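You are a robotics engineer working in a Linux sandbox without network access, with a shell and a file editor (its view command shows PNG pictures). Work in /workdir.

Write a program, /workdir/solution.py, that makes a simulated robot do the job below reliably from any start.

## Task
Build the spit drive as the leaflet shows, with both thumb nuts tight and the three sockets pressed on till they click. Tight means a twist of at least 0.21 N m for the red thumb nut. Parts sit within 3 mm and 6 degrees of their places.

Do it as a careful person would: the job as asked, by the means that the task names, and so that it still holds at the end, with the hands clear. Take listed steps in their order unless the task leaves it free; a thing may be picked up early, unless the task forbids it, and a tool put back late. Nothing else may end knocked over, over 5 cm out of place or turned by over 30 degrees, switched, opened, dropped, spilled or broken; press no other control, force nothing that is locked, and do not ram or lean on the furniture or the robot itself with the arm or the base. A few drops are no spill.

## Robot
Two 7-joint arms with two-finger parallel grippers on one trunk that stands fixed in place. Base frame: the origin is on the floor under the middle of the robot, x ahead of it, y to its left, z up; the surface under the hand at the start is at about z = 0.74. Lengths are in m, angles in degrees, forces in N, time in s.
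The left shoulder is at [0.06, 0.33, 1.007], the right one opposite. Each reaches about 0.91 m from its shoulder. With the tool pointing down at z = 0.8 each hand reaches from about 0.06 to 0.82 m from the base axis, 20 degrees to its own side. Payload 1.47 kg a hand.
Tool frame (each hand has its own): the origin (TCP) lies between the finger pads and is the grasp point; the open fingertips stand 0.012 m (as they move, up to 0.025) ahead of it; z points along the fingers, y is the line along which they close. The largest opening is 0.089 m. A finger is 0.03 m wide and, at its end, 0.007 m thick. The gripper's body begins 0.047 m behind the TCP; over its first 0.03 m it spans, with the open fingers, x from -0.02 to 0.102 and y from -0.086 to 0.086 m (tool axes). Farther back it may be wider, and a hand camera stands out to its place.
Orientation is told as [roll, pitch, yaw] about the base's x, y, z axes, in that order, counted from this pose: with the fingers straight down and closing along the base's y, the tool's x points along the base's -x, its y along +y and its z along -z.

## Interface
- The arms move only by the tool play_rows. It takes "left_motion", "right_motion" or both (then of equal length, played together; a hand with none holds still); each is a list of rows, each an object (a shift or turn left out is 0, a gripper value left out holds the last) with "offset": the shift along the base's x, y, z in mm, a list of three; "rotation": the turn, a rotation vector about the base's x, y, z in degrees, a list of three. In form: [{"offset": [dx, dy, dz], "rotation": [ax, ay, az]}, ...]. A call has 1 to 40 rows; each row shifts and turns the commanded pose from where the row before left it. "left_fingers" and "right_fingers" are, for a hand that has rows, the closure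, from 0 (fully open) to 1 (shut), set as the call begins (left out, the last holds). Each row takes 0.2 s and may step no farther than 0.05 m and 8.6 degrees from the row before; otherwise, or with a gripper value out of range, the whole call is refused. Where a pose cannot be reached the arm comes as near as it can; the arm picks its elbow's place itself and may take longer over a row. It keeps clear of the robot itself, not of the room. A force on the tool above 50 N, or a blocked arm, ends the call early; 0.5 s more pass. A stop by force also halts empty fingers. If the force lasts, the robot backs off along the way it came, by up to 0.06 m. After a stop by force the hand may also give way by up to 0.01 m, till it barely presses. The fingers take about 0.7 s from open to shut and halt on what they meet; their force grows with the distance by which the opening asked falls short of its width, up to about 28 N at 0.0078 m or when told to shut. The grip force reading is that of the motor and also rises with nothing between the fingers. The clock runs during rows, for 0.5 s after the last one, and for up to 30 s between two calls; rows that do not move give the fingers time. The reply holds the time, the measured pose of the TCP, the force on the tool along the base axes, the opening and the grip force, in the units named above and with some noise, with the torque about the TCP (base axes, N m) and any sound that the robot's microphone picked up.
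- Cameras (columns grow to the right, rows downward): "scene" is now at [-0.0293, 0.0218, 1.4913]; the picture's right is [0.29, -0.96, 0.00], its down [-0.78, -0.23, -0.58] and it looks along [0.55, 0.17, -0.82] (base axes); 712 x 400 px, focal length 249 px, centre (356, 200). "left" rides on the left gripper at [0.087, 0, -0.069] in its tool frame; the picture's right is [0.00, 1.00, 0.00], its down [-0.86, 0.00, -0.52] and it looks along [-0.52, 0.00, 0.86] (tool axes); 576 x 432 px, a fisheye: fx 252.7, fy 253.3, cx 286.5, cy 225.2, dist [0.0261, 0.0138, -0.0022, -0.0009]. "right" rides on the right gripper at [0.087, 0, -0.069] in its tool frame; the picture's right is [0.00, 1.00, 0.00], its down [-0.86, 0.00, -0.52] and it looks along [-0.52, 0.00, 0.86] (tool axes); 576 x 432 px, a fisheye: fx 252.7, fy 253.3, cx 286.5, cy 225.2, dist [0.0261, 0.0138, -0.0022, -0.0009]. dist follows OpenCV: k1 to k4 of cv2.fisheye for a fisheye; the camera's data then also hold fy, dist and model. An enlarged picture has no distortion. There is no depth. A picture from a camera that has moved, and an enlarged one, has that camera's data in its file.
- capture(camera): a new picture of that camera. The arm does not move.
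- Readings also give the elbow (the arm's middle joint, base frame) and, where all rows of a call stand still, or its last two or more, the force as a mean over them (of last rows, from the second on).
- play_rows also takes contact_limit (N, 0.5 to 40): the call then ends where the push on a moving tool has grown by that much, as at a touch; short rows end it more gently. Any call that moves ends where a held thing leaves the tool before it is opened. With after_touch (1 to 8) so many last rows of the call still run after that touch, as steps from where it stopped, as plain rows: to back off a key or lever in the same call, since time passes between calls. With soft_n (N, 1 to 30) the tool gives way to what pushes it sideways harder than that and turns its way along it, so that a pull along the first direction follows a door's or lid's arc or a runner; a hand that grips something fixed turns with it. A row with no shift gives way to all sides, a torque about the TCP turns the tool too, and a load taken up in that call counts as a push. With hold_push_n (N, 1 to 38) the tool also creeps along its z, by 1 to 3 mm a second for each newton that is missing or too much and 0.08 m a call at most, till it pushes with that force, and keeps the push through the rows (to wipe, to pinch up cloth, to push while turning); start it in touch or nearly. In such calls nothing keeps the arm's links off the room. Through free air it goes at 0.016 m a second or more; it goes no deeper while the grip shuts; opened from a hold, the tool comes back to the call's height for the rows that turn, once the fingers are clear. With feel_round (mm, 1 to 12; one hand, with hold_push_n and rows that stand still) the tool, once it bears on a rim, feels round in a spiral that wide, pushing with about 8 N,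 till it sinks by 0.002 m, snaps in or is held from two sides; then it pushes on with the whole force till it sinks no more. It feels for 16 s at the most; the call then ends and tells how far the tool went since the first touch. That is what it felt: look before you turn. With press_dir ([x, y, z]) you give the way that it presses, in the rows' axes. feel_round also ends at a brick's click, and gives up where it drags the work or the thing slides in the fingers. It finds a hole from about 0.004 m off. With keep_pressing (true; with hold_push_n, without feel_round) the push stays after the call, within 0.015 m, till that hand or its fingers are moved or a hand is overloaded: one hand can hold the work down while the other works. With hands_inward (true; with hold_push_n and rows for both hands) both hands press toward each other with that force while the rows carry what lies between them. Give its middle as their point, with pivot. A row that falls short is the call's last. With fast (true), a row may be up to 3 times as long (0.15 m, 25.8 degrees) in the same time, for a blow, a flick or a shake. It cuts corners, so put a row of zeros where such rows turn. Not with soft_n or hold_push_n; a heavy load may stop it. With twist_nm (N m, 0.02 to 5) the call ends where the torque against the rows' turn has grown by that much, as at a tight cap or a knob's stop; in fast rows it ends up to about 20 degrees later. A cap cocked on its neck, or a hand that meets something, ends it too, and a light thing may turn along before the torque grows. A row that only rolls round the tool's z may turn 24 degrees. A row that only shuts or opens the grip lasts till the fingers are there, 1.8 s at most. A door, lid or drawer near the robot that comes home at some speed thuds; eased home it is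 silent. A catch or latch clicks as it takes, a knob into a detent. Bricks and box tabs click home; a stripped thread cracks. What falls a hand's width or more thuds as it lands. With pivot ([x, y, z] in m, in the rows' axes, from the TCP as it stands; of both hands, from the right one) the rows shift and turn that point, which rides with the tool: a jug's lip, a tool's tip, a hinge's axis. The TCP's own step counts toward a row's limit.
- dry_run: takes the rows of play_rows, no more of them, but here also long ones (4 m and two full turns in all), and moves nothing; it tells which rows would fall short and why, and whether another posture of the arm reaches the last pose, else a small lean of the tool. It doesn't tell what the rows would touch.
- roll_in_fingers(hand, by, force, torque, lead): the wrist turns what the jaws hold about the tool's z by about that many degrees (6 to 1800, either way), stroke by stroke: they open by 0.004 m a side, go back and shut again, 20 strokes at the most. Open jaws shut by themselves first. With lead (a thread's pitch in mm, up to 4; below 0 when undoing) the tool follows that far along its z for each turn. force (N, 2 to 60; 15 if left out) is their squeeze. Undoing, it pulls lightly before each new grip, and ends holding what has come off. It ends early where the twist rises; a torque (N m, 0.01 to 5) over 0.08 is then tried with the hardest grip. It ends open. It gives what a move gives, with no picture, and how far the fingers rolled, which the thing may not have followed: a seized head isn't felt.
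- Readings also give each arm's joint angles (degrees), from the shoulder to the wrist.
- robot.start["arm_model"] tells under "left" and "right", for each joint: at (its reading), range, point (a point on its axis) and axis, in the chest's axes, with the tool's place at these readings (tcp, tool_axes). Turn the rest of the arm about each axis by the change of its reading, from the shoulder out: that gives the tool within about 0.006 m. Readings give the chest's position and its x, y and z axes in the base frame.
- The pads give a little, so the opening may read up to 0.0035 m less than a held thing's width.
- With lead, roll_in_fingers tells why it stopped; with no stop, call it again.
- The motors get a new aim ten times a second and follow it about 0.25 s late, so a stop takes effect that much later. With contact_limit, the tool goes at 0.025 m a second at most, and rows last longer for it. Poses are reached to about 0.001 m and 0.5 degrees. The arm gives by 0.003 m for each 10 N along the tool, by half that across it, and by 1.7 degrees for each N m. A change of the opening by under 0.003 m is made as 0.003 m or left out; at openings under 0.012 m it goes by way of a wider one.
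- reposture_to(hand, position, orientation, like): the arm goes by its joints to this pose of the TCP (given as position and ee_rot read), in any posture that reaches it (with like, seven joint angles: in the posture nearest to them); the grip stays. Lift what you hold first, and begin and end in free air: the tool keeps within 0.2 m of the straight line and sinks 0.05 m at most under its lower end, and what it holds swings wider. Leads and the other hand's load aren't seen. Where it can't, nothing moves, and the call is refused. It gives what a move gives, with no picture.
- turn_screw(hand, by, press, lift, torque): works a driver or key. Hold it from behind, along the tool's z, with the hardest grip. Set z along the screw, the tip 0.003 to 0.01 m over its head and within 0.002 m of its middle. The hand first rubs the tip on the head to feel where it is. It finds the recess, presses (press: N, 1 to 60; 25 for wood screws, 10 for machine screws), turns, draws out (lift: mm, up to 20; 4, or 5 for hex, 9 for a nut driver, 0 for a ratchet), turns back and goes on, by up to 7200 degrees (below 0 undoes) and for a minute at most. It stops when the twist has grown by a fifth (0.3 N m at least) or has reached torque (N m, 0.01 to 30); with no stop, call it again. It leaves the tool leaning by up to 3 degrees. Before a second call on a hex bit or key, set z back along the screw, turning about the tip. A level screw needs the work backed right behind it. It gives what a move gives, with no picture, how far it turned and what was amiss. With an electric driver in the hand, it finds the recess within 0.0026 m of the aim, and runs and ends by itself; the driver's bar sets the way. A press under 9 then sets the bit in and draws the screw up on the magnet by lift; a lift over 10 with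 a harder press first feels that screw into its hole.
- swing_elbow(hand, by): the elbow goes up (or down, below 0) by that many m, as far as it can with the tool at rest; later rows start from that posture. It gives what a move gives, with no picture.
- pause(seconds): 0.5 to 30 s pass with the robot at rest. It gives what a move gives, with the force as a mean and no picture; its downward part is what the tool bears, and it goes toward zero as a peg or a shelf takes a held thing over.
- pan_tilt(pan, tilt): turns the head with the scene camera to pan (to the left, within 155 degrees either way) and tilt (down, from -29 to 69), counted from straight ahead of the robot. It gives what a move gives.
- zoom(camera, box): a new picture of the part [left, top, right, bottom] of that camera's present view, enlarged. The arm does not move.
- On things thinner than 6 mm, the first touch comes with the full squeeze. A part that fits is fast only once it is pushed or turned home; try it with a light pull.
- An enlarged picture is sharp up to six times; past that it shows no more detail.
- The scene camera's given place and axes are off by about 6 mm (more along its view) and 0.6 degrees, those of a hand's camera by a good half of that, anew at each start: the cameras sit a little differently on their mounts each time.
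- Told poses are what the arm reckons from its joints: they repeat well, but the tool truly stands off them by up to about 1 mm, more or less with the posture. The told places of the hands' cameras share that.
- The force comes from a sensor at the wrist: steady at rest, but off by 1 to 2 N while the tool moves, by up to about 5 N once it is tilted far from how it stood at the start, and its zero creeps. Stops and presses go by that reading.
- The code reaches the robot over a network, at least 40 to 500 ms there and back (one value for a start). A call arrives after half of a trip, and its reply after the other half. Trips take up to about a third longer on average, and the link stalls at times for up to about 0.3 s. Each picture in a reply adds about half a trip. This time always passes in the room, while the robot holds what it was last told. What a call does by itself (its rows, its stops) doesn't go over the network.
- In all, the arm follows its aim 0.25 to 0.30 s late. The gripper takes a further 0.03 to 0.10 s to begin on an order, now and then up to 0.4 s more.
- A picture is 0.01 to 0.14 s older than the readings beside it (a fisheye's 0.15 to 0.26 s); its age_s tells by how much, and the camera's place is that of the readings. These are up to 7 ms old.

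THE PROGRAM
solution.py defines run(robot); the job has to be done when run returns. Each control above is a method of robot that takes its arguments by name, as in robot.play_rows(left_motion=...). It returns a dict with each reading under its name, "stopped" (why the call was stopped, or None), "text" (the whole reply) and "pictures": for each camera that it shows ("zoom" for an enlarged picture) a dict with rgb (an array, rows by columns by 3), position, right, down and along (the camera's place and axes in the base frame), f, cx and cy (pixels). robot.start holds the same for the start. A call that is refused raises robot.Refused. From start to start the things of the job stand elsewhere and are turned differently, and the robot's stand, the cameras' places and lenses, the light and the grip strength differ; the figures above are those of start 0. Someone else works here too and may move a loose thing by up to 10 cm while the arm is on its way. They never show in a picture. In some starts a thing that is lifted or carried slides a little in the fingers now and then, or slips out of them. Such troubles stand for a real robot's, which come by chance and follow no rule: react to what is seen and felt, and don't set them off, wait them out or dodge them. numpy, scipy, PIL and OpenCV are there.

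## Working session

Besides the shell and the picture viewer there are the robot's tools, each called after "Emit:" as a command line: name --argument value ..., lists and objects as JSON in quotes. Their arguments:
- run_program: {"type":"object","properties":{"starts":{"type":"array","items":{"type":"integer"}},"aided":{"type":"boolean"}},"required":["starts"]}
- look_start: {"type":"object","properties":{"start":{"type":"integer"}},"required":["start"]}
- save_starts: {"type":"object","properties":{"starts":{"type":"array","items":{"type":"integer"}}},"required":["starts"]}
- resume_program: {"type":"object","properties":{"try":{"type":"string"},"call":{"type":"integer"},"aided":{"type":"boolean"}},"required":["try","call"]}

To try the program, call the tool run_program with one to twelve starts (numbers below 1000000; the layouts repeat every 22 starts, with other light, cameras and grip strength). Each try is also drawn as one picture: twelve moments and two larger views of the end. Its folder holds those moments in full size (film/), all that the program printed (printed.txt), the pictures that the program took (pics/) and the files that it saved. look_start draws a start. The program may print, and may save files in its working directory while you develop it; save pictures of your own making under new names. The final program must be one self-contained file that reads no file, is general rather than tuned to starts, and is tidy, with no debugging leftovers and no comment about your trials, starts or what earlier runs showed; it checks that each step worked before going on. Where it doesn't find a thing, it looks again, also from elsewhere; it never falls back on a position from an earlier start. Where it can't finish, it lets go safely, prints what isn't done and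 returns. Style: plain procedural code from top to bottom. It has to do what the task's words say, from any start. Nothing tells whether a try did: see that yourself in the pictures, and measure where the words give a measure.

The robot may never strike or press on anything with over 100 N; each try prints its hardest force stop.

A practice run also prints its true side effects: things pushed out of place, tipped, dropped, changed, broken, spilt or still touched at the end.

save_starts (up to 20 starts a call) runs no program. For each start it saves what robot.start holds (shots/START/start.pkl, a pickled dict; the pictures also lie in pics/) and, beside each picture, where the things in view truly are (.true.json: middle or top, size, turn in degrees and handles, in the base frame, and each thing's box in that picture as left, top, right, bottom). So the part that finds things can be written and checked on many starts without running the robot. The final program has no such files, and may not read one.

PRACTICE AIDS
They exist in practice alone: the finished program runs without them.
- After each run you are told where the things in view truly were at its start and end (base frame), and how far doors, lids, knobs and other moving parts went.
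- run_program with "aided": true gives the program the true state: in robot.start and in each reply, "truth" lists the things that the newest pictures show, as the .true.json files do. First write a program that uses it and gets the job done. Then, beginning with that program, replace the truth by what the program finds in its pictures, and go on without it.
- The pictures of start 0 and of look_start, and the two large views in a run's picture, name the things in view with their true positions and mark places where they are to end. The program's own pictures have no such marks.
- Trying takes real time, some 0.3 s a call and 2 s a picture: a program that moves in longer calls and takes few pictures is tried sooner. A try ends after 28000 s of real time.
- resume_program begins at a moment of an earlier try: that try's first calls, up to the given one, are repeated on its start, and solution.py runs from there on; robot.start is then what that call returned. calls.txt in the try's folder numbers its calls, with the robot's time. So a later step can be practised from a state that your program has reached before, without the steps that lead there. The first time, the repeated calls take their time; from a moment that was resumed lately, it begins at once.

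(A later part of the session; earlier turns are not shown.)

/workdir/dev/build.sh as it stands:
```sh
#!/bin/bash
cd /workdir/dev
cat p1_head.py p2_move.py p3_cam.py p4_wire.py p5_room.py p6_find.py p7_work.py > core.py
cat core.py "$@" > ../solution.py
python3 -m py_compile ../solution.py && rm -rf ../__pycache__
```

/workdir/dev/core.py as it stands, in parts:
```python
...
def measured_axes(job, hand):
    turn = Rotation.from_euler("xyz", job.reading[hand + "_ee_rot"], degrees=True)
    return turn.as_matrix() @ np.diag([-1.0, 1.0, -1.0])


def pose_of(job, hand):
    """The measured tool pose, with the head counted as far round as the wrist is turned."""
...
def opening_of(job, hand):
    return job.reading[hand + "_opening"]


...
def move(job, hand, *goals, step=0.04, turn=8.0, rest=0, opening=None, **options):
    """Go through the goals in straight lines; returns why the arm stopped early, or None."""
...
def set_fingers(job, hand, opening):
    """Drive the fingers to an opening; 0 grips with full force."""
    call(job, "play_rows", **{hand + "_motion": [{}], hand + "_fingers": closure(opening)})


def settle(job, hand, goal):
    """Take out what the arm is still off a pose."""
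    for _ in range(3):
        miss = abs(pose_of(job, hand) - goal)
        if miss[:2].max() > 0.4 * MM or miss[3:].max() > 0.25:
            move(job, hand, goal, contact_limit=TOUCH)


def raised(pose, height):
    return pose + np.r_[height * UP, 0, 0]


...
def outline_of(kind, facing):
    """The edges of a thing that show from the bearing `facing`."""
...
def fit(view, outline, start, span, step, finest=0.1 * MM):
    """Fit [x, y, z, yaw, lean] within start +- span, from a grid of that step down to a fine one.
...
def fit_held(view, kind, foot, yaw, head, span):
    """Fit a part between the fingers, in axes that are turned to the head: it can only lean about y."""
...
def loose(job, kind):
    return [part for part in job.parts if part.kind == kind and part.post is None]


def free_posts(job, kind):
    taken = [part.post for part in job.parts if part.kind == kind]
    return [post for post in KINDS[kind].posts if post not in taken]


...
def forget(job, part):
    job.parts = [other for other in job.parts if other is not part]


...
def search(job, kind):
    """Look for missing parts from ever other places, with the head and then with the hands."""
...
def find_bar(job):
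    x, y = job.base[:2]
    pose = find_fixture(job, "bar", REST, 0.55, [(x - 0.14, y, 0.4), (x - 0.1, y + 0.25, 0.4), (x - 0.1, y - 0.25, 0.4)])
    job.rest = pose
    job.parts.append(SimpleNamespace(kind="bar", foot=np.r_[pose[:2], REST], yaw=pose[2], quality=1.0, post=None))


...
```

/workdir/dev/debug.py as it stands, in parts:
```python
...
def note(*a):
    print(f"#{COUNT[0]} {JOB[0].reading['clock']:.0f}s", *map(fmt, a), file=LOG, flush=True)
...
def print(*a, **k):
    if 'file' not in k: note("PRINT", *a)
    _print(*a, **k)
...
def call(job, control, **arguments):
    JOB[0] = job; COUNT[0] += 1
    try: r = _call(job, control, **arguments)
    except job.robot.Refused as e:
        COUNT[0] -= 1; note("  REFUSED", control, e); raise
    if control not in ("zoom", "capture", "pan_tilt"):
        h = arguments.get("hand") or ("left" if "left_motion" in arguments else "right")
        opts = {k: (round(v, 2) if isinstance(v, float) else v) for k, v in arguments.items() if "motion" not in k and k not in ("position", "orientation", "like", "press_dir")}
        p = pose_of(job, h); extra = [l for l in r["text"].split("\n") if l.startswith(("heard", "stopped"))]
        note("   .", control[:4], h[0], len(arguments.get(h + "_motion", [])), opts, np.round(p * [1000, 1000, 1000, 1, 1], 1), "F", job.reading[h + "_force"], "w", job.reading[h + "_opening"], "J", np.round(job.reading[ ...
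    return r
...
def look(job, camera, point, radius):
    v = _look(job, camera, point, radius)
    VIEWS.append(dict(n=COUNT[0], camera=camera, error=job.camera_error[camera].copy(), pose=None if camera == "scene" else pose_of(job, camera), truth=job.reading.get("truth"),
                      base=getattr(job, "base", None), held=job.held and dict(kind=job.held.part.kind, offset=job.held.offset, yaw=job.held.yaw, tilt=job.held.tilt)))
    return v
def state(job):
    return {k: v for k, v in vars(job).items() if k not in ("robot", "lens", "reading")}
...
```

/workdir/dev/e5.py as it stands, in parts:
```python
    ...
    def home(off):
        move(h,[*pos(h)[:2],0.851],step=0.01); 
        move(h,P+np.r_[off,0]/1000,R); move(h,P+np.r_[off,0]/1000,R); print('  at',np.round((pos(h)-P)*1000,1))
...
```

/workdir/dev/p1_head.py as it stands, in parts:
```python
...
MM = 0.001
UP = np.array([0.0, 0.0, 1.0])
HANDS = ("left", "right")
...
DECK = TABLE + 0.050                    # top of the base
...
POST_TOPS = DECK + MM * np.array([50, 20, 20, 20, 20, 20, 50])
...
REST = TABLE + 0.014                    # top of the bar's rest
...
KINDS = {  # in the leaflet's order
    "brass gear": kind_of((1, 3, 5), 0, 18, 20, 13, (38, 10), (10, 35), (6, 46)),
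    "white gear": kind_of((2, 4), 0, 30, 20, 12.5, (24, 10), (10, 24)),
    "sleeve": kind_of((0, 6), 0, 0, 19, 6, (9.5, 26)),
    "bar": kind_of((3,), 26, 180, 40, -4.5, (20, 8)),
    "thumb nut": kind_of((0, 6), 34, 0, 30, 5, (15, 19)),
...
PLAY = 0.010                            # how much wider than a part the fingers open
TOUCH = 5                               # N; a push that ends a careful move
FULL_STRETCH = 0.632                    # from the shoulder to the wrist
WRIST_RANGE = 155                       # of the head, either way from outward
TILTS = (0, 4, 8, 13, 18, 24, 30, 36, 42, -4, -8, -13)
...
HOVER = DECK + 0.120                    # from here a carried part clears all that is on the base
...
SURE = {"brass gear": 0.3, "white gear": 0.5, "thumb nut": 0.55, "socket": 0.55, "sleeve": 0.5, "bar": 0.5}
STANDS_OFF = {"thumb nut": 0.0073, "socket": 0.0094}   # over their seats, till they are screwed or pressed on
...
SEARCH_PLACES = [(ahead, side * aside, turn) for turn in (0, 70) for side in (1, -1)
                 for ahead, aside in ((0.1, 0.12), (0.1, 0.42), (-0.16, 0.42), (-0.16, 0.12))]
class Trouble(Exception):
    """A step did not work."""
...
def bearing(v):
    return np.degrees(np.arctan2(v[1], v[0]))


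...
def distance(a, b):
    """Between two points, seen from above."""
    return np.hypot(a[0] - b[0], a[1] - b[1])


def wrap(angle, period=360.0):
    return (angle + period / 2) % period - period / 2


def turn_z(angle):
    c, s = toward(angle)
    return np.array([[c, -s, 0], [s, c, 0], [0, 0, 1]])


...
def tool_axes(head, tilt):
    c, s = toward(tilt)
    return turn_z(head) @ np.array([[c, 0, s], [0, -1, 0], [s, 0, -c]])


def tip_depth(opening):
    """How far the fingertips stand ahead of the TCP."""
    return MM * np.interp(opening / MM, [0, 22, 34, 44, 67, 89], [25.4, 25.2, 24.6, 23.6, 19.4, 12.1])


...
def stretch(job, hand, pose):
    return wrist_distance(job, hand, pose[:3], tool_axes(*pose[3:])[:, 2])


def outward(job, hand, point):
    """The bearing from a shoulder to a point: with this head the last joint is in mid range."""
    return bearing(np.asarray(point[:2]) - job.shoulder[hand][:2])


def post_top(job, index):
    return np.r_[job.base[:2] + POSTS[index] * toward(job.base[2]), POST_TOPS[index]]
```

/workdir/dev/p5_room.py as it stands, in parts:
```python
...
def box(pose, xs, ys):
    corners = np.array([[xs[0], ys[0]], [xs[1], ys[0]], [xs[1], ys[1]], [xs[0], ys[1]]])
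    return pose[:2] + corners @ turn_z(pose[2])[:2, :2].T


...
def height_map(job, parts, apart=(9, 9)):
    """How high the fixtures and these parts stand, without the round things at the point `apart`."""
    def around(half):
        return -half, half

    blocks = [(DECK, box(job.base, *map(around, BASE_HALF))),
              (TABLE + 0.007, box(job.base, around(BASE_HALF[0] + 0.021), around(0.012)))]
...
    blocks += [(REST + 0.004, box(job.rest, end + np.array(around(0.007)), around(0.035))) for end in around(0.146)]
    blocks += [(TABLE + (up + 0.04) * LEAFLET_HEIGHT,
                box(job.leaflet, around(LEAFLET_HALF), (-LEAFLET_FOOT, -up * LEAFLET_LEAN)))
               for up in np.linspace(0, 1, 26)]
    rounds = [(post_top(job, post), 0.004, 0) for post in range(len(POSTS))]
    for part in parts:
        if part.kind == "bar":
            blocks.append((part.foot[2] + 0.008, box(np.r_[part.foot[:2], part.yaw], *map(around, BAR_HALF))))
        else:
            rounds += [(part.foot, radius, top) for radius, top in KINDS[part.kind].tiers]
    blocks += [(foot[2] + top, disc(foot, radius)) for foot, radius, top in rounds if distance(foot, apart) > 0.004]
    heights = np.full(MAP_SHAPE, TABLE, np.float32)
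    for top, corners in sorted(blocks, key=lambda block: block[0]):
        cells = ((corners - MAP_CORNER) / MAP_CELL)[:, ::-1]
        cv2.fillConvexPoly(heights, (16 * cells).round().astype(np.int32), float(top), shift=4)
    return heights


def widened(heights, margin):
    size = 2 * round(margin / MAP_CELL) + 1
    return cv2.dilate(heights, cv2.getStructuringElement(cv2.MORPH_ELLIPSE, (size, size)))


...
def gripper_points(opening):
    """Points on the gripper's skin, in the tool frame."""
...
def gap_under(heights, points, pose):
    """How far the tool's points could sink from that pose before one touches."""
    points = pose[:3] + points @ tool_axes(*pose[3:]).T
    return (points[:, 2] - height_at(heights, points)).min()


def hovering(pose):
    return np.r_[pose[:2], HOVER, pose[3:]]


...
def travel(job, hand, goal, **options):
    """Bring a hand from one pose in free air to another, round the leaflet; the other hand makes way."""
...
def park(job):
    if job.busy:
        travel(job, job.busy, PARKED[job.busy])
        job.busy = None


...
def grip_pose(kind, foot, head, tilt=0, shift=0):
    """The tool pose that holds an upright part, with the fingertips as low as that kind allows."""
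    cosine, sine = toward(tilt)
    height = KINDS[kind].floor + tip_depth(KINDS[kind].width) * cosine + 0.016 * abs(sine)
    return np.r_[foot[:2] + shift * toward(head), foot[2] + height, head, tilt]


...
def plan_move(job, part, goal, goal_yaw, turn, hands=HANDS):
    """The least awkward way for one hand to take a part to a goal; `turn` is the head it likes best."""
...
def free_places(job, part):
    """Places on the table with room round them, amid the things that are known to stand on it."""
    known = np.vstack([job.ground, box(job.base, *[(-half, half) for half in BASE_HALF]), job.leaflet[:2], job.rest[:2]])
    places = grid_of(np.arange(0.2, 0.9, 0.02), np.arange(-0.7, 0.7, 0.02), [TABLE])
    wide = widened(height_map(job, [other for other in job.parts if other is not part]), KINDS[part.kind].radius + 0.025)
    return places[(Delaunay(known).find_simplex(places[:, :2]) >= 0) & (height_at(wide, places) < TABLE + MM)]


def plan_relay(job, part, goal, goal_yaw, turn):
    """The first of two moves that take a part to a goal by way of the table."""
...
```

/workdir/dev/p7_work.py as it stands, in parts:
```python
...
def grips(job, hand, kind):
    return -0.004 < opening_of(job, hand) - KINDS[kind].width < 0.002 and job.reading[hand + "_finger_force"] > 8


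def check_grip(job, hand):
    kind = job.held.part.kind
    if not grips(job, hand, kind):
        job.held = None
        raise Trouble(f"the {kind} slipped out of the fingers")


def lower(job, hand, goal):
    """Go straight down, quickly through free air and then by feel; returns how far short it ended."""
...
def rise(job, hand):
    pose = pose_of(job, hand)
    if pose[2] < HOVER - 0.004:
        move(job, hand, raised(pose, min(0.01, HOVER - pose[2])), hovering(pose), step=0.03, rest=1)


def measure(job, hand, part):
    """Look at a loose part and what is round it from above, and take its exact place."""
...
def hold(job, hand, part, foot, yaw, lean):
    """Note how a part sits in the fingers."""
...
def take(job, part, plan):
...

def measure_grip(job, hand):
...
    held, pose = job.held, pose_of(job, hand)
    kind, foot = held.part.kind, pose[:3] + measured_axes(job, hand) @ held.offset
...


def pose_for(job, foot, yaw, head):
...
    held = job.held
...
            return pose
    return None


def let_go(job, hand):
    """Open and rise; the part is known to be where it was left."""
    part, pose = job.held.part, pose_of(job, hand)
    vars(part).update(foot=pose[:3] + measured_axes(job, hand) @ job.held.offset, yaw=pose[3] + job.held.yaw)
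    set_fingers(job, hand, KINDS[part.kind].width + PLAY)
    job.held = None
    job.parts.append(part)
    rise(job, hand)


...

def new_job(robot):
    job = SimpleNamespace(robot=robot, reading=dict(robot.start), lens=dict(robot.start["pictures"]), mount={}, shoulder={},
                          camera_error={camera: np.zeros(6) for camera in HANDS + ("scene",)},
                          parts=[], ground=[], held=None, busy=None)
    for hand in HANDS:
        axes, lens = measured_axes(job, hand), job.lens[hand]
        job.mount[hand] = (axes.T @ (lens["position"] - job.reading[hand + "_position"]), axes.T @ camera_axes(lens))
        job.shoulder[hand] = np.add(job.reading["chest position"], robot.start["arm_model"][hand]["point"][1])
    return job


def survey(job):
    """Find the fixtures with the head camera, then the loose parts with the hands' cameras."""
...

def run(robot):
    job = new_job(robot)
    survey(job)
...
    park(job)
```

```bash
cd /workdir
python3 - <<'E'
s=open('dev/p7_work.py').read()
a=s.index("def measure_grip("); b=s.index("def new_job(")
s=s[:a]+'''def measure_grip(job, hand):
    """See how the part sits in the fingers now: it may have slid or turned in them."""
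    held, pose = job.held, pose_of(job, hand)
    kind, foot = held.part.kind, pose[:3] + measured_axes(job, hand) @ held.offset
    view = look(job, hand, foot + KINDS[kind].height / 2 * UP, 0.12 if kind == "bar" else KINDS[kind].radius + 0.028)
    span = [0.013, 0.5 * MM, 0.013, 5 if 0 < KINDS[kind].period < 180 else 0, 30]
    seen, yaw, lean, quality = fit_held(view, kind, foot, pose[3] + held.yaw, pose[3], span)
    note("grip", kind, (seen - foot) @ turn_z(pose[3]) / MM, yaw - pose[3] - held.yaw, lean, quality)
    if quality < 0.33:
        raise Trouble(f"the {kind} is not to be made out in the fingers")
    if np.linalg.norm(seen - foot) > 2.2 * MM or abs(pose[4] + lean - held.tilt) > (1 if kind == "bar" else 2.5):
        across = measured_axes(job, hand)[:, 1]
        hold(job, hand, held.part, seen - (seen - foot) @ across * across, yaw, lean)
    job.held.yaw = yaw - pose[3]


def pose_for(job, foot, yaw, head):
    """A tool pose, as near that head as there is room, that has the held part upright at a place; or None."""
    held = job.held
    period = KINDS[held.part.kind].period or 6
    heads = head + wrap(yaw - held.yaw - head, period) + period * np.array(sorted(range(-40, 41), key=abs))
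    heads = heads[abs(heads - outward(job, held.hand, foot)) < WRIST_RANGE + 8]
    wide = widened(height_map(job, job.parts, foot), 2 * MM)
    points = gripper_points(KINDS[held.part.kind].width + PLAY)
    for head in heads:
        pose = np.r_[foot - tool_axes(head, held.tilt) @ held.offset, head, held.tilt]
        if gap_under(wide, points, pose) > -MM and stretch(job, held.hand, hovering(pose)) < FULL_STRETCH + 0.003:
            return pose
    return None


def let_go(job, hand):
    """Open and rise; the part is known to be where it was left."""
    part, pose = job.held.part, pose_of(job, hand)
    vars(part).update(foot=pose[:3] + measured_axes(job, hand) @ job.held.offset, yaw=pose[3] + job.held.yaw)
    set_fingers(job, hand, KINDS[part.kind].width + PLAY)
    job.held = None
    job.parts.append(part)
    rise(job, hand)


def set_down(job, hand, places):
    """Stand the held part on the first of these places that the hand gets to."""
    part, pose = job.held.part, pose_of(job, hand)
    yaw = job.rest[2] if part.kind == "bar" else pose[3] + job.held.yaw
    for place in places:
        goal = pose_for(job, place, yaw, pose[3])
        if goal is not None:
            travel(job, hand, hovering(goal))
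            lower(job, hand, raised(goal, -0.008))
            check_grip(job, hand)
            let_go(job, hand)
            part.foot[2] = place[2]
            return
    raise Trouble(f"there is no place to put the {part.kind} down")


def press(job, hand, force, turns=(0,) * 5, **options):
    """Push straight down with a force, turning by these steps; returns whether something clicked."""
    rows = [{"rotation": [0, 0, turn]} for turn in turns]
    reply = call(job, "play_rows", **{hand + "_motion": rows}, hold_push_n=force, press_dir=[0, 0, -1], **options)
    return "snap" in reply["text"] or "click" in reply["text"]


def slide_on(job, hand, kind, goal, entry):
    """Bring the held part down over its post, which it meets `entry` above the goal; returns whether it went."""
    def height():
        check_grip(job, hand)
        return pose_of(job, hand)[2] - goal[2]

    above = raised(goal, entry + 3 * MM)
    travel(job, hand, hovering(goal))
    if not move(job, hand, above, contact_limit=TOUCH):
        settle(job, hand, above)
        move(job, hand, raised(goal, -2 * MM), contact_limit=TOUCH)
    note("touch", height() / MM)
    if height() > entry + 6 * MM:
        return False
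    if height() > min(1.5 * MM, entry / 2):
        press(job, hand, 8, soft_n=1)
        note("soft", height() / MM)
    if height() > entry - min(3 * MM, entry / 2):
        press(job, hand, 8, feel_round=4)
        note("feel", height() / MM)
    if kind == "white gear" and 5 * MM < height() < 14 * MM:
        press(job, hand, 4, [2] * 4 + [-2] * 8 + [2] * 4, twist_nm=0.15)
        note("wiggle", height() / MM)
    return height() < 2.5 * MM


def height_on_post(job, hand, part, post):
    """Look how high over its seat a part is on a post; None if it isn't there."""
    spec = KINDS[part.kind]
    seat = np.r_[post_top(job, post)[:2], spec.seat]
    view = look(job, hand, seat + spec.height / 2 * UP, 0.22 if part.kind == "bar" else spec.radius + 0.035)
    outline = outline_of(part.kind, bearing(view.position - seat))
    span = [0.5 * MM, 0.5 * MM, 0.016, 1 if part.kind == "bar" else min(spec.period / 2, 15), 0]
    pose, quality = fit(view, outline, [*seat + 0.013 * UP, part.yaw, 0], span, 0.8 * MM)
    note("seat", part.kind, (pose[:3] - seat) / MM, wrap(pose[3] - job.base[2], spec.period or 360), quality)
    if quality < SURE[part.kind] - 0.1:
        return None
    vars(part).update(foot=np.r_[seat[:2], pose[2]], yaw=pose[3])
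    return pose[2] - seat[2]


def hand_over(job, point, opening):
    """Bring the nearer hand over a point, as upright as it reaches."""
    hand = min(HANDS, key=lambda hand: distance(job.shoulder[hand], point) - 0.01 * (hand == job.busy))
    poses = [np.r_[point[:2], HOVER, outward(job, hand, point), tilt] for tilt in TILTS]
    travel(job, hand, next((pose for pose in poses if stretch(job, hand, pose) <= FULL_STRETCH), poses[0]),
           opening=opening, rest=2)
    return hand


# ---------------------------------------------------------------- the leaflet's steps

def seat_of(job, kind, post):
    """Where a part's foot comes to rest when it is slid on."""
    return np.r_[post_top(job, post)[:2], KINDS[kind].seat + STANDS_OFF.get(kind, 0)]


def brass_beside(job, post, reach):
    return [part for part in job.parts if part.kind == "brass gear" and part.post and abs(part.post - post) <= reach]


def yaw_for(job, kind, post):
    """The brass gears all stand alike, near to a tooth along the base; a white gear turns its gaps to them."""
    neighbours = brass_beside(job, post, 1 if kind == "white gear" else 2)
    turned = wrap(neighbours[0].yaw - job.base[2], 18) if neighbours else 0
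    turned += np.mean([wrap(part.yaw - job.base[2] - turned, 18) for part in neighbours] or [0])
    return job.base[2] + {"brass gear": turned, "white gear": 15 - turned * 20 / 12}.get(kind, 0)


def check_teeth(job, post):
    """Look at the brass gears beside a pin; if no gear could mesh with both, the outer one is to be set anew."""
    gears = sorted(brass_beside(job, post, 1), key=lambda gear: abs(gear.post - 3))
    for gear in gears:
        height_on_post(job, hand_over(job, gear.foot, 0.06), gear, gear.post)
    if abs(wrap(gears[0].yaw - gears[1].yaw, 18)) > 3:
        gears[1].post = None


def push_socket(job, socket, post):
    """Press a socket home with the shut fingertips; returns how high it sits then."""
    hand = hand_over(job, socket.foot, 0)
    top = socket.foot + (KINDS["socket"].height + tip_depth(0)) * UP
    lower(job, hand, np.r_[top - 0.012 * UP, pose_of(job, hand)[3], 0])
    for force in (30, 38):
        if press(job, hand, force):
            break
    rise(job, hand)
    hand_over(job, socket.foot, 0.06)
    return height_on_post(job, hand, socket, post)


def tighten(job, nut):
    """Spin a nut down its stud till it takes the torque, and see that it bears on the bar."""
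    for torque in (TIGHT, TIGHT, TIGHT - 0.06, TIGHT - 0.06):
        hand = hand_over(job, nut.foot, KINDS[nut.kind].width + PLAY)
        grip = grip_pose(nut.kind, nut.foot, pose_of(job, hand)[3])
        if lower(job, hand, grip) > 2 * MM:
            raise Trouble("something is in the fingers' way to the thumb nut")
        settle(job, hand, grip)
        stopped = None
        for _ in range(6):
            left = pose_of(job, hand)[2] - grip[2] + nut.foot[2] - KINDS[nut.kind].seat + 2 * MM
            if stopped or left < 0.5 * MM:
                break
            stopped = call(job, "roll_in_fingers", hand=hand, by=float(min(360 * left / LEAD, 1800)), force=15,
                           torque=torque, lead=LEAD / MM)["stopped"]
        rise(job, hand)
        height = height_on_post(job, hand, nut, nut.post)
        if height is None:
            forget(job, nut)
            raise Trouble("the thumb nut came off its stud")
        if stopped and "torque asked" in stopped and height < 2 * MM:
            nut.tight = True
            return
    raise Trouble("the thumb nut does not get tight")


def next_part(job, kind):
    """A loose part of a kind and the post for it: one that is stuck on a post, or else the leftmost of each."""
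    if kind == "bar" and not loose(job, kind):
        park(job)
        find_bar(job)
    search(job, kind)
    if not loose(job, kind):
        raise Trouble(f"no loose {kind} is to be seen")
    for part in loose(job, kind):
        for post in free_posts(job, kind):
            if distance(part.foot, post_top(job, post)) < 0.008:
                return part, post
    return (max(loose(job, kind), key=lambda part: part.foot[1]),
            max(free_posts(job, kind), key=lambda post: post_top(job, post)[1]))


def put_on(job, hand, post, head):
    """Set the held part on its post, let go and see that it is home."""
    part = job.held.part
    kind, seat = part.kind, seat_of(job, part.kind, post)
    top = {"bar": POST_TOPS[0], "socket": DECK + KINDS["brass gear"].height}.get(kind, POST_TOPS[post])
    for _ in range(3):
        measure_grip(job, hand)
        goal = pose_for(job, seat, yaw_for(job, kind, post), head)
        if goal is None:
            raise Trouble(f"the {kind} has turned too far in the fingers")
        if slide_on(job, hand, kind, goal, top - seat[2]):
            break
        rise(job, hand)
        check_grip(job, hand)
    else:
        raise Trouble(f"the {kind} does not go down over its post")
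    if kind == "socket":
        clicked = press(job, hand, 20, soft_n=2) or press(job, hand, 30, soft_n=2)
        note("snap", clicked, (pose_of(job, hand)[2] - goal[2]) / MM)
    let_go(job, hand)
    height = height_on_post(job, hand, part, post)
    if kind == "socket" and height is not None and (height > 3 * MM or not clicked):
        height = push_socket(job, part, post)
    if height is None:
        forget(job, part)
        raise Trouble(f"the {kind} did not stay on its post")
    if height > (STANDS_OFF[kind] if kind == "thumb nut" else 0) + 4 * MM:
        raise Trouble(f"the {kind} sits too high")
    part.post, part.tight = post, False


def move_part(job, kind, turn):
    """Take a loose part to its post, or nearer to it where no hand does well at both places."""
    part, post = next_part(job, kind)
    seat, yaw = seat_of(job, kind, post), yaw_for(job, kind, post)
    plan = plan_move(job, part, seat, yaw, turn)
    if plan.cost > 50 and kind != "bar":
        relay = plan_relay(job, part, seat, yaw, turn)
        plan = relay if relay.cost + 25 < plan.cost else plan
    if plan.cost == np.inf:
        raise Trouble(f"no hand can take the {kind} to its place")
    hand = plan.hand
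    travel(job, hand, hovering(plan.take), opening=0.06, rest=2)
    measure(job, hand, part)
    plan = plan_move(job, part, plan.goal, plan.yaw, turn, [hand])
    if plan.cost == np.inf:
        raise Trouble(f"there is no room to take the {kind}")
    note("plan", kind, post, hand, plan.take, plan.put, plan.cost, "" if plan.goal is seat else "RELAY")
    take(job, part, plan)
    travel(job, hand, hovering(plan.put), rest=2)
    check_grip(job, hand)
    if plan.goal is seat:
        put_on(job, hand, post, plan.put[3])
    else:
        measure_grip(job, hand)
        set_down(job, hand, [plan.goal])


def get_clear(job):
    """After trouble: put down what is held, and bring the hand up."""
    hand = job.busy
    if not hand:
        return
    if job.held and not grips(job, hand, job.held.part.kind):
        job.held = None
    if not job.held and opening_of(job, hand) < 0.06:
        set_fingers(job, hand, opening_of(job, hand) + 0.008)
    rise(job, hand)
    if job.held and job.held.part.kind == "bar":
        set_down(job, hand, [np.r_[job.rest[:2], REST]])
    elif job.held:
        pose = pose_of(job, hand)
        set_down(job, hand, sorted(free_places(job, job.held.part), key=lambda place: distance(place, pose))[::7])


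def next_step(job):
    """The first kind that is not all in place; "tighten" comes before the sockets. None when all is done."""
    for kind in KINDS:
        if kind == "socket" and not all(part.tight for part in job.parts if part.kind == "thumb nut"):
            return "tighten"
        if free_posts(job, kind):
            return kind
    return None


def assemble(job):
    """Work through the steps in their order, trying again in another way after trouble."""
    failures = {}
    while step := next_step(job):
        failed = failures.get(step, 0)
        try:
            if step == "tighten":
                tighten(job, [part for part in job.parts if part.kind == "thumb nut" and not part.tight][-1])
                continue
            if step == "white gear" and failed:
                check_teeth(job, next_part(job, step)[1])
            move_part(job, next_step(job), (0, 50, -50, 100, -100)[failed % 5])
        except (Trouble, job.robot.Refused) as trouble:
            failures[step] = failed + 1
            if failed >= 9:
                raise
            print(f"{trouble}; trying again")
            get_clear(job)


'''+s[b:]
a=s.index("def run(")
s=s[:a]+'''def run(robot):
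    job = new_job(robot)
    survey(job)
    assemble(job)
    park(job)
'''
open('dev/p7_work.py','w').write(s)
s=open('dev/p1_head.py').read()
s=s.replace("SEARCH_PLACES =","TIGHT = 0.35                            # N m; well over the 0.21 that is asked\nLEAD = 0.00125\nSEARCH_PLACES =")
open('dev/p1_head.py','w').write(s)
s=open('dev/p5_room.py').read()
s=s.replace('''    blocks += [(REST + 0.004,''','''    blocks.append((REST, box(job.rest, around(0.146), around(0.007))))
    blocks += [(REST + 0.004,''')
open('dev/p5_room.py','w').write(s)
s=open('dev/debug.py').read()
s=s.replace('''    note("STATE", pickle.dumps(state(job)).hex()) if False else None\n''','')
s=s.replace('''extra or "")''','''[e[:110] for e in extra] or "")''')
open('dev/debug.py','w').write(s)
E
dev/build.sh debug.py; cat > dev/lg.sh <<'E'
#!/bin/bash
# short log of a run
for d in /workdir/runs/$1*; do echo "--- $d"; grep -v "   \. \|  parts\|== move" $d/log.txt | python3 /workdir/dev/lg.py $2; done
E
cat > dev/lg.py <<'E'
import sys,re
full=len(sys.argv)>1
for l in sys.stdin:
    l=l.rstrip(); w=l.split(); nums=[float(x) for x in re.findall(r'-?\d+\.\d*(?:e[-+]\d+)?',l)]
    tag=w[2] if len(w)>2 and l[0]=='#' else ''
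    if not full:
        if tag=='plan' and 'RELAY' not in l and nums[-1]<45 and abs(nums[4])<20: continue
        if tag=='grip' and sum(x*x for x in nums[:3])**.5<2.0 and abs(nums[4])<2.2 and abs(nums[3])<3.5 and nums[5]>0.42: continue
        if tag=='touch' and abs(nums[0])<1.5: continue
        if tag=='snap' and 'True' in l: continue
        if tag=='seat' and nums[-1]>0.53 and (abs(nums[2])<2.5 or 'nut' in l and abs(nums[2]-7.3)<2) and not ('brass' in l and abs(nums[3])>2): continue
    print(re.sub(' +',' ',l)[:200])
E
chmod +x dev/lg.sh; dev/lg.sh 013
```

```text
--- /workdir/runs/013_start4
#19 36s calib right [-1.733 2.279 3.727 1.577 3.742 0.506] [475.535 160.122 90.093] [-6.34 -8.003 0. ]
#34 70s calib left [-1.329 -2.13 2.699 -0.475 5.399 0.145] [475.734 159.694 90.236] [ 0.1 -0.214 0. ]
#46 94s PRINT the fingers did not get the brass gear; trying again
#50 100s PRINT the brass gear is not where it was; trying again
#97 182s grip brass gear [ 4.468 0.3 -8.696] 1.02 -10.18 0.26
#100 188s touch 22.70
#101 190s soft 22.30
#102 195s feel 1.30
#114 215s grip white gear [ 0.073 -0.15 0.525] 0.27 0.27 0.40
#135 250s grip white gear [ 0.606 -0.45 1.352] 0.27 -0.82 0.36
#141 260s seat white gear [ 0.9 -1.125 2.675] 13.25 0.82
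#196 363s plan thumb nut 6 left [ 0.507 -0.063 0.772 -90. -8. ] [ 0.482 0.338 0.863 0.164 -8. ] 95.71
#241 496s roll None [ 0.475 -0.018 0.858 -145.595 -0.4 ] ['head pan, tilt: [22.5, 62.8]', 'fingers rolled: 1090.0', 'strokes: 7']
#242 556s roll None [ 0.475 -0.018 0.855 -125.493 -0.8 ] ['head pan, tilt: [22.5, 62.8]', 'fingers rolled: 880.0', 'strokes: 6']
#243 600s roll the twist at the wrist rose to the torque asked for [ 0.475 -0.018 0.855 106.9 0.2 ] ['fingers rolled: 228.0', 'strokes: 5', 'stopped: the twist at the wrist rose to the torque asked fo
#253 679s roll None [ 0.475 0.338 0.858 -150.205 -0.3 ] ['head pan, tilt: [22.5, 62.8]', 'fingers rolled: 1050.0', 'strokes: 7']
#254 739s roll None [ 0.475 0.338 0.854 -151.099 -0.2 ] ['head pan, tilt: [22.5, 62.8]', 'fingers rolled: 900.0', 'strokes: 6']
#255 771s roll the twist at the wrist rose to the torque asked for [ 0.476 0.338 0.853 7. -0. ] ['fingers rolled: 183.0', 'strokes: 4', 'stopped: the twist at the wrist rose to the torque asked for']
#266 790s grip socket [-0.592 -0.375 -0.973] 3.83 0.72 0.78
#271 798s snap 30 -9.20
#294 836s snap 30 -9.60
#311 865s snap 30 -9.60
#315 874s END real 777.99
```

Emit:
run_program --starts '[18,6,8,12]' --aided true

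```text
start 18: the program ran to its end; ended at 1212 s after 473 calls; force stops 1, the hardest at 50 N; side effects: none; picture: runs/016_start18/film.png
truly, at the start (base frame, m): large brass gear middle [0.769, 0.424, 0.763], turned 96.0 degrees; large brass gear middle [0.87, 0.518, 0.763], turned 97.0 degrees; large brass gear middle [0.577, 0.427, 0.763], turned -79.0 degrees; small white gear middle [0.536, -0.368, 0.752], turned -147.0 degrees; spacer sleeve middle [0.456, 0.339, 0.753], turned -70.0 degrees; small white gear middle [0.587, -0.166, 0.752], turned 159.0 degrees; spacer sleeve middle [0.6, 0.134, 0.753], turned -28.0 degrees; blue bearing bar middle [0.522, 0.165, 0.758], turned -89.0 degrees; red thumb nut middle [0.666, -0.243, 0.749], turned 82.0 degrees; black spit socket middle [0.466, -0.178, 0.756], turned 143.0 degrees; black spit socket middle [0.737, -0.118, 0.756], turned -136.0 degrees; black spit socket middle [0.571, -0.3, 0.756], turned 160.0 degrees; bar rest middle [0.522, 0.165, 0.747], turned -89.0 degrees
truly, at the end (base frame, m): large brass gear middle [0.675, 0.047, 0.813], turned 73.0 degrees; large brass gear middle [0.675, 0.273, 0.813], turned 88.0 degrees; large brass gear middle [0.675, 0.16, 0.813], turned -90.0 degrees; small white gear middle [0.675, 0.103, 0.802], turned -108.0 degrees; spacer sleeve middle [0.675, 0.338, 0.803], turned -113.0 degrees; small white gear middle [0.675, 0.217, 0.802], turned -163.0 degrees; spacer sleeve middle [0.675, -0.018, 0.803], turned 36.0 degrees; blue bearing bar middle [0.675, 0.159, 0.82], turned -90.0 degrees; red thumb nut middle [0.675, 0.338, 0.833], turned 106.0 degrees; red thumb nut middle [0.675, -0.018, 0.833], turned 96.0 degrees;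 black spit socket middle [0.676, 0.16, 0.841], turned -179.0 degrees; black spit socket middle [0.675, 0.273, 0.841], turned -91.0 degrees; black spit socket middle [0.675, 0.047, 0.841], turned 180.0 degrees
the fingers did not get the sleeve; trying again
the sleeve is not where it was; trying again
the sleeve does not go down over its post; trying again
the sleeve does not go down over its post; trying again
the sleeve does not go down over its post; trying again

start 6: the program ran to its end; ended at 905 s after 365 calls; force stops 0; side effects: none; picture: runs/016_start6/film.png
truly, at the start (base frame, m): large brass gear middle [0.769, 0.205, 0.763], turned 53.0 degrees; large brass gear middle [0.492, 0.334, 0.763], turned -119.0 degrees; large brass gear middle [0.721, 0.363, 0.763], turned 63.0 degrees; small white gear middle [0.874, -0.288, 0.752], turned 65.0 degrees; spacer sleeve middle [0.642, 0.526, 0.753], turned -152.0 degrees; small white gear middle [0.638, -0.333, 0.752], turned -23.0 degrees; spacer sleeve middle [0.624, 0.443, 0.753], turned 25.0 degrees; blue bearing bar middle [0.55, -0.039, 0.758], turned -82.0 degrees; red thumb nut middle [0.715, -0.181, 0.749], turned 97.0 degrees; red thumb nut middle [0.761, -0.022, 0.749], turned 51.0 degrees; black spit socket middle [0.727, -0.425, 0.756], turned -149.0 degrees; black spit socket middle [0.463, -0.129, 0.756], turned -110.0 degrees; black spit socket middle [0.543, -0.284, 0.756], turned -104.0 degrees; bar rest middle [0.55, -0.039, 0.747], turned -82.0 degrees
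truly, at the end (base frame, m): large brass gear middle [0.675, -0.053, 0.813], turned 35.0 degrees; large brass gear middle [0.675, 0.06, 0.813], turned -145.0 degrees; large brass gear middle [0.675, 0.173, 0.813], turned 54.0 degrees; small white gear middle [0.675, 0.117, 0.802], turned 107.0 degrees; spacer sleeve middle [0.675, 0.238, 0.803], turned -78.0 degrees; small white gear middle [0.675, 0.003, 0.802], turned -13.0 degrees; spacer sleeve middle [0.675, -0.118, 0.803], turned -40.0 degrees; blue bearing bar middle [0.675, 0.059, 0.82], turned -90.0 degrees; red thumb nut middle [0.675, -0.118, 0.833], turned 171.0 degrees; red thumb nut middle [0.675, 0.238, 0.833], turned 105.0 degrees; black spit socket middle [0.675, -0.053, 0.841], turned -90.0 degrees; black spit socket middle [0.676, 0.173, 0.841], turned -90.0 degrees; black spit socket middle [0.675, 0.06, 0.841], turned -91.0 degrees

start 8: the program ran to its end; ended at 407 s after 250 calls; force stops 0; side effects: none; picture: runs/016_start8/film.png
truly, at the start (base frame, m): large brass gear middle [0.623, 0.276, 0.763], turned -46.0 degrees; large brass gear middle [0.607, 0.488, 0.763], turned 17.0 degrees; large brass gear middle [0.406, 0.276, 0.763], turned -137.0 degrees; small white gear middle [0.645, -0.349, 0.752], turned 63.0 degrees; spacer sleeve middle [0.515, 0.466, 0.753], turned -105.0 degrees; small white gear middle [0.642, -0.222, 0.752], turned -30.0 degrees; spacer sleeve middle [0.383, 0.034, 0.753], turned -129.0 degrees; blue bearing bar middle [0.485, -0.031, 0.758], turned -91.0 degrees; red thumb nut middle [0.377, -0.325, 0.749], turned -2.0 degrees; red thumb nut middle [0.553, -0.526, 0.749], turned 84.0 degrees; black spit socket middle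 [0.466, -0.297, 0.756], turned 92.0 degrees; black spit socket middle [0.691, -0.471, 0.756], turned -157.0 degrees; black spit socket middle [0.534, -0.358, 0.756], turned 148.0 degrees; bar rest middle [0.485, -0.031, 0.747], turned -91.0 degrees
truly, at the end (base frame, m): large brass gear middle [0.575, -0.103, 0.813], turned -72.0 degrees; large brass gear middle [0.575, 0.123, 0.813], turned -17.0 degrees; large brass gear middle [0.575, 0.01, 0.813], turned -143.0 degrees; small white gear middle [0.575, -0.047, 0.802], turned 76.0 degrees; spacer sleeve middle [0.575, 0.188, 0.803], turned 156.0 degrees; small white gear middle [0.575, 0.067, 0.802], turned 44.0 degrees; spacer sleeve middle [0.574, -0.168, 0.803], turned -113.0 degrees; blue bearing bar middle [0.485, -0.031, 0.758], turned -91.0 degrees; red thumb nut middle [0.377, -0.325, 0.749], turned -2.0 degrees; red thumb nut middle [0.553, -0.526, 0.749], turned 84.0 degrees; black spit socket middle [0.466, -0.297, 0.756], turned 92.0 degrees; black spit socket middle [0.691, -0.471, 0.756], turned -157.0 degrees; black spit socket middle [0.534, -0.358, 0.756], turned 148.0 degrees; bar rest middle [0.485, -0.031, 0.747], turned -91.0 degrees; leaflet middle [0.867, -0.092, 0.873], turned -91.0 degrees
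the sleeve does not go down over its post; trying again
no hand can take the bar to its place; trying again
no hand can take the bar to its place; trying again
no hand can take the bar to its place; trying again
no hand can take the bar to its place; trying again
no hand can take the bar to its place; trying again
no hand can take the bar to its place; trying again
no hand can take the bar to its place; trying again
no hand can take the bar to its place; trying again
no hand can take the bar to its place; trying again
^^^^^^^^^^^^^^^^^^^^^^^^^^^^^^^^^^^^^^^^^^^^^^^
  File "solution.py", line 1264, in move_part
    return _move_part(job, kind, turn)
  File "solution.py", line 1124, in move_part
    raise Trouble(f"no hand can take the {kind} to its place")
<run_path>.Trouble: no hand can take the bar to its place

start 12: the program ran to its end; ended at 1223 s after 563 calls; force stops 0; side effects: sd socket1 is still touched; picture: runs/016_start12/film.png
truly, at the start (base frame, m): large brass gear middle [0.618, 0.482, 0.763], turned 68.0 degrees; large brass gear middle [0.71, 0.186, 0.763], turned 34.0 degrees; large brass gear middle [0.596, 0.323, 0.763], turned 111.0 degrees; small white gear middle [0.768, 0.032, 0.752], turned -116.0 degrees; spacer sleeve middle [0.734, 0.32, 0.753], turned 82.0 degrees; small white gear middle [0.67, -0.347, 0.752], turned -31.0 degrees; spacer sleeve middle [0.525, 0.024, 0.753], turned 100.0 degrees; blue bearing bar middle [0.454, -0.077, 0.758], turned -90.0 degrees; red thumb nut middle [0.702, -0.178, 0.749], turned -93.0 degrees; red thumb nut middle [0.492, -0.335, 0.749], turned 60.0 degrees; black spit socket middle [0.51, -0.394, 0.756], turned 2.0 degrees; black spit socket middle [0.553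, -0.487, 0.756], turned 34.0 degrees; black spit socket middle [0.854, -0.274, 0.756], turned 105.0 degrees; bar rest middle [0.454, -0.077, 0.747], turned -90.0 degrees
truly, at the end (base frame, m): large brass gear middle [0.625, 0.123, 0.813], turned 37.0 degrees; large brass gear middle [0.625, -0.103, 0.813], turned -125.0 degrees; large brass gear middle [0.625, 0.01, 0.813], turned 91.0 degrees; small white gear middle [0.625, 0.067, 0.802], turned -106.0 degrees; spacer sleeve middle [0.625, 0.188, 0.803], turned 162.0 degrees; small white gear middle [0.625, -0.046, 0.802], turned -15.0 degrees; spacer sleeve middle [0.625, -0.168, 0.803], turned 150.0 degrees; blue bearing bar middle [0.625, 0.009, 0.82], turned -90.0 degrees; red thumb nut middle [0.625, 0.188, 0.833], turned -34.0 degrees; red thumb nut middle [0.625, -0.168, 0.833], turned 63.0 degrees; black spit socket middle [0.625, 0.01, 0.845], turned -8.0 degrees; black spit socket middle [0.627, 0.009, 0.893], turned 90.0 degrees; black spit socket middle [0.625, 0.123, 0.841], turned 91.0 degrees; bar rest middle [0.454, -0.077, 0.747], turned -90.0 degrees; leaflet middle [0.95, -0.014, 0.873], turned -93.0 degrees
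the socket did not stay on its post; trying again
the socket does not go down over its post; trying again
the socket does not go down over its post; trying again
the socket does not go down over its post; trying again
the socket does not go down over its post; trying again
the socket does not go down over its post; trying again
the socket does not go down over its post; trying again
the socket does not go down over its post; trying again
the socket does not go down over its post; trying again
n)
  File "solution.py", line 1136, in move_part
    put_on(job, hand, post, plan.put[3])
    ~~~~~~^^^^^^^^^^^^^^^^^^^^^^^^^^^^^^
  File "solution.py", line 1099, in put_on
    raise Trouble(f"the {kind} does not go down over its post")
<run_path>.Trouble: the socket does not go down over its post
```

```bash
cd /workdir; dev/lg.sh 016
```

```text
--- /workdir/runs/016_start12
#19 31s calib right [-0.66 1.579 1.911 1.905 6.38 2.049] [624.906 10.423 90.138] [20.781 -0.577 0. ]
#34 61s calib left [-2.334 -0.672 4.842 4.816 0.714 6.243] [625.305 10.939 89.929] [0.2 0.258 0. ]
#82 143s grip brass gear [4.459 1.181 0.21 ] -1.59 -18.55 0.70
#100 177s grip white gear [ 0.389 0.394 -0.766] 1.19 -2.78 0.60
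#142 248s grip sleeve [-2.346 -0.9 -0.393] 0.00 0.44 0.84
#164 282s grip sleeve [-5.185 -0.169 -4.972] 0.00 -5.45 0.65
#170 290s touch 45.03
#171 291s soft 45.03
#176 297s touch 44.83
#177 299s soft 44.83
#179 300s grip sleeve [2.561 0.225 3.796] 0.00 5.24 0.82
#182 305s touch 48.75
#183 306s soft 48.95
#184 314s feel -1.15
#208 352s plan thumb nut 6 right [ 0.702 -0.177 0.77 -6. 0. ] [ 0.52 0.12 0.77 42. 0. ] 3.48 RELAY
#278 764s plan socket 5 right [ 0.855 -0.273 0.778 4.026 30. ] [ 0.625 0.124 0.872 -11.966 30. ] 36.21
#293 788s soft 1.40
#294 799s feel -4.60
#308 824s grip socket [-2.171 0.956 -1.125] 4.31 0.36 0.86
#313 832s snap False -1.34
#316 835s seat socket [ 1.1 -2.2 6.6] -1.01 0.40
#316 835s PRINT the socket did not stay on its post; trying again
#340 875s grip socket [-0.562 0.056 -1.181] 5.02 0.00 0.78
#342 879s touch 31.50
#346 884s touch 29.90
#350 889s touch 28.30
#351 890s PRINT the socket does not go down over its post; trying again
#366 917s grip socket [-1.609 1.35 -1.687] -0.54 0.36 0.82
#368 921s touch 26.71
#372 926s touch 26.51
#376 931s touch 26.21
#377 932s PRINT the socket does not go down over its post; trying again
#391 957s grip socket [-1.344 -1.012 -1.293] -0.18 0.54 0.85
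#393 961s touch 27.70
#395 962s grip socket [-1.344 -1.069 -1.405] 0.00 0.54 0.85
#397 965s touch 25.88
#401 970s touch 25.78
#402 971s PRINT the socket does not go down over its post; trying again
#417 1001s grip socket [-2.323 0.506 -1.125] -0.36 0.18 0.81
#419 1005s touch 25.77
#423 1010s touch 25.57
#427 1015s touch 25.57
#428 1016s PRINT the socket does not go down over its post; trying again
#445 1043s grip socket [-1.603 0.9 -1.178] 0.18 0.90 0.80
#447 1046s touch 26.90
#449 1048s grip socket [-1.913 1.069 -1.519] 0.18 0.00 0.78
#451 1051s touch 25.28
#455 1056s touch 24.98
#456 1057s PRINT the socket does not go down over its post; trying again
#470 1080s grip socket [-2.132 0.056 -2.249] 1.08 0.54 0.83
#472 1084s touch 24.33
#476 1089s touch 24.23
#480 1094s touch 24.43
#481 1096s PRINT the socket does not go down over its post; trying again
#498 1124s grip socket [-2.002 0.9 -1.8 ] 0.18 0.36 0.82
#500 1128s touch 25.29
#504 1132s touch 25.39
#508 1137s touch 25.29
#509 1139s PRINT the socket does not go down over its post; trying again
#524 1164s grip socket [-1.086 -0.956 -1.575] -0.18 0.18 0.83
#526 1168s touch 26.50
#528 1169s grip socket [-1.384 -1.181 -1.293] 0.00 0.36 0.82
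#530 1173s touch 25.20
#534 1178s touch 25.10
#535 1179s PRINT the socket does not go down over its post; trying again
#552 1208s grip socket [-1.688 1.181 -1.631] -1.08 0.00 0.79
#554 1212s touch 24.77
#558 1217s touch 24.87
#562 1222s touch 24.47
#563 1223s EXC Traceback (most recent call last):
 File "solution.py", line 1272, in run
 try: _run(robot)
 ~~~~^^^^^^^
 File "solution.py", line 1221, in run
 assemble(job)
 ~~~~~~~~^^^^^
 File "solution.py", line 1180, in assemble
 move_part(job, next_step(job), (0, 50, -50, 100, -100)[failed % 5])
 ~~~~~~~~~^^^^^^^^^^^^^^^^^^^^^^^^^^^^^^^^^^^^^^^^^^^^^^^^^^^^^^^^^^
 File "solution.py", line 1264, in move_part
 return _move_part(job, kind, turn)
 File "solution.py", line 1136, in move_part
 put_on(job, hand, post, plan.put[3])
 ~~~~~~^^^^^^^^^^^^^^^^^^^^^^^^^^^^^^
 File "solution.py", line 1099, in put_on
 raise Trouble(f"the {kind} does not go down over its post")
<run_path>.Trouble: the socket does not go down over its post

#563 1223s END real 1409.33
--- /workdir/runs/016_start18
#19 38s calib right [-1.07 -3.707 5.76 -6.441 -0.417 -8.546] [676.354 160.66 89.898] [-7.646 6.035 0. ]
#34 75s calib left [ 1.15 -1.777 -2.131 -1.501 8.976 1.82 ] [675.371 159.669 89.967] [-0.491 -0.495 0. ]
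#42 95s plan brass gear 5 left [ 0.871 0.518 0.783 12.63 36. ] [ 0.676 0.273 0.833 5.932 36. ] 42.65
#130 264s grip white gear [-0.125 -0.619 -1.556] 0.20 -2.58 0.59
#146 299s PRINT the fingers did not get the sleeve; trying again
#150 305s PRINT the sleeve is not where it was; trying again
#162 326s grip sleeve [-2.029 0.9 -1.124] 0.00 0.65 0.83
#165 332s touch 47.56
#166 335s soft 43.06
#174 346s touch 46.96
#175 348s soft 34.36
#183 359s touch 47.46
#184 361s soft 41.86
#185 363s PRINT the sleeve does not go down over its post; trying again
#202 398s grip sleeve [-1.205 -0.731 -1.46 ] 0.00 0.87 0.86
#208 408s touch 48.90
#209 410s soft 43.20
#211 411s grip sleeve [-1.542 -0.731 -1.91 ] 0.00 0.87 0.86
#216 420s touch 47.27
#217 422s soft 46.57
#224 432s touch 47.07
#225 433s soft 41.77
#226 435s PRINT the sleeve does not go down over its post; trying again
#243 469s grip sleeve [-6.04 0.9 -3.272] 0.00 3.93 0.71
#249 479s touch 46.82
#250 481s soft 46.72
#252 483s grip sleeve [4.25 0.9 1.646] 0.00 -2.18 0.75
#258 492s touch 46.79
#259 494s soft 41.39
#261 496s grip sleeve [-5.1 0.956 -2.494] 0.00 3.49 0.67
#265 503s touch 45.62
#266 505s soft 45.52
#267 506s PRINT the sleeve does not go down over its post; trying again
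#286 541s touch 48.80
#287 543s soft 43.70
#289 544s grip sleeve [-1.47 0.956 -1.232] 0.00 1.31 0.79
#295 554s touch 49.60
#296 556s soft 49.70
#297 564s feel -0.30
#335 644s touch 23.70
#336 646s soft 23.80
#337 651s feel -0.20
#342 664s plan thumb nut 6 left [ 0.749 0.091 0.773 0. 13. ] [ 0.683 0.338 0.864 -0.068 13. ] 99.38
#401 1069s plan socket 5 left [ 0.738 -0.119 0.778 -28.165 30. ] [ 0.676 0.273 0.872 17.932 30. ] 38.92
#416 1098s snap False -5.60
#419 1101s seat socket [0.2 0. 4.4] -0.07 0.87
#442 1149s snap False -6.10
#445 1153s seat socket [ 0.9 -0.4 3.2] 0.57 0.84
#473 1212s END real 1286.51
--- /workdir/runs/016_start6
#19 32s calib right [ 1.272 0.361 -8.536 6.179 2.461 0.462] [674.405 59.393 89.965] [7.655 6.393 0. ]
#36 64s calib left [-0.044 2.885 -1.182 2.646 -3.011 3.303] [674.767 61.029 89.89 ] [0.181 0.818 0. ]
#93 165s plan white gear 4 right [ 0.873 -0.289 0.782 -0.824 30. ] [ 0.675 0.117 0.832 38.658 30. ] 37.71
#100 177s grip white gear [ 1.135 1.35 -3.459] -0.00 -3.18 0.51
#121 207s grip white gear [-0.452 1.125 -1.682] 1.19 -1.39 0.65
#124 213s touch 18.80
#125 214s soft 7.60
#126 219s wiggle 1.00
#150 259s plan sleeve 0 left [ 0.624 0.444 0.776 12. 24. ] [ 0.674 -0.118 0.826 -60.072 24. ] 29.17
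#166 282s touch 32.00
#167 284s soft 16.90
#192 318s touch 7.70
#193 320s soft 7.70
#198 327s touch 7.80
#199 329s soft 7.80
#210 354s plan thumb nut 6 right [ 0.761 -0.022 0.774 12. 18. ] [ 0.48 0. 0.774 36. 18. ] 50.44 RELAY
#243 406s touch 6.70
#244 408s soft -0.20
#306 799s snap False -6.70
#309 803s seat socket [1.8 0.2 4. ] -0.66 0.77
#333 843s snap False -5.80
#336 846s seat socket [0.4 0. 3.6] -1.49 0.95
#356 889s grip socket [-0.765 1.519 -1.687] 1.61 0.36 0.88
#365 905s END real 948.90
--- /workdir/runs/016_start8
#19 34s calib right [ 1.458 -1.265 -1.755 -6.211 -5.608 -2.987] [574.334 8.615 90.37 ] [ -3.916 -14.385 0. ]
#34 64s calib left [-1.516 -3.176 5.422 3.517 -2.687 13.626] [573.744 9.509 89.639] [-0.295 0.447 0. ]
#104 184s grip white gear [-9.276 -1.181 -6.391] -5.36 2.78 0.49
#110 193s touch 13.52
#111 194s soft 13.02
#112 198s wiggle 12.82
#114 200s grip white gear [ 6.766 -0.844 6.525] 5.75 -0.40 0.62
#130 226s grip white gear [-4.266 -1.013 -3.821] -1.19 1.19 0.53
#136 235s touch 16.09
#137 236s soft 16.09
#145 247s touch 15.49
#146 248s soft 15.19
#148 250s grip white gear [ 2.015 -1.013 3.178] 2.78 3.18 0.62
#170 286s grip sleeve [-2.012 -1.125 0.285] 0.00 1.09 0.84
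#176 293s touch 49.26
#177 295s soft 49.26
#178 298s feel 32.76
#180 300s grip sleeve [-1.118 -1.013 0.845] 0.00 6.11 0.86
#184 305s touch 49.63
#185 307s soft 49.63
#186 313s feel -0.67
#189 316s seat sleeve [ 0.8 1.4 -2.5] 161.78 0.55
#203 343s touch 48.20
#204 344s soft 31.20
#206 346s grip sleeve [-1.622 -0.225 -1.509] 0.00 1.75 0.85
#210 351s touch 47.58
#211 353s soft 36.68
#219 362s touch 24.18
#220 364s soft 7.88
#221 366s PRINT the sleeve does not go down over its post; trying again
#237 390s grip sleeve [-1.824 -0.562 -1.066] 0.00 0.87 0.84
#246 401s seat sleeve [ 0.2 -1.3 -2.7] -119.99 0.57
#246 401s PRINT no hand can take the bar to its place; trying again
#247 403s PRINT no hand can take the bar to its place; trying again
#248 404s PRINT no hand can take the bar to its place; trying again
#249 406s PRINT no hand can take the bar to its place; trying again
#250 407s PRINT no hand can take the bar to its place; trying again
#250 407s PRINT no hand can take the bar to its place; trying again
#250 407s PRINT no hand can take the bar to its place; trying again
#250 407s PRINT no hand can take the bar to its place; trying again
#250 407s PRINT no hand can take the bar to its place; trying again
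#250 407s EXC Traceback (most recent call last):
 File "solution.py", line 1272, in run
 try: _run(robot)
 ~~~~^^^^^^^
 File "solution.py", line 1221, in run
 assemble(job)
 ~~~~~~~~^^^^^
 File "solution.py", line 1180, in assemble
 move_part(job, next_step(job), (0, 50, -50, 100, -100)[failed % 5])
 ~~~~~~~~~^^^^^^^^^^^^^^^^^^^^^^^^^^^^^^^^^^^^^^^^^^^^^^^^^^^^^^^^^^
 File "solution.py", line 1264, in move_part
 return _move_part(job, kind, turn)
 File "solution.py", line 1124, in move_part
 raise Trouble(f"no hand can take the {kind} to its place")
<run_path>.Trouble: no hand can take the bar to its place

#250 407s END real 454.55
```

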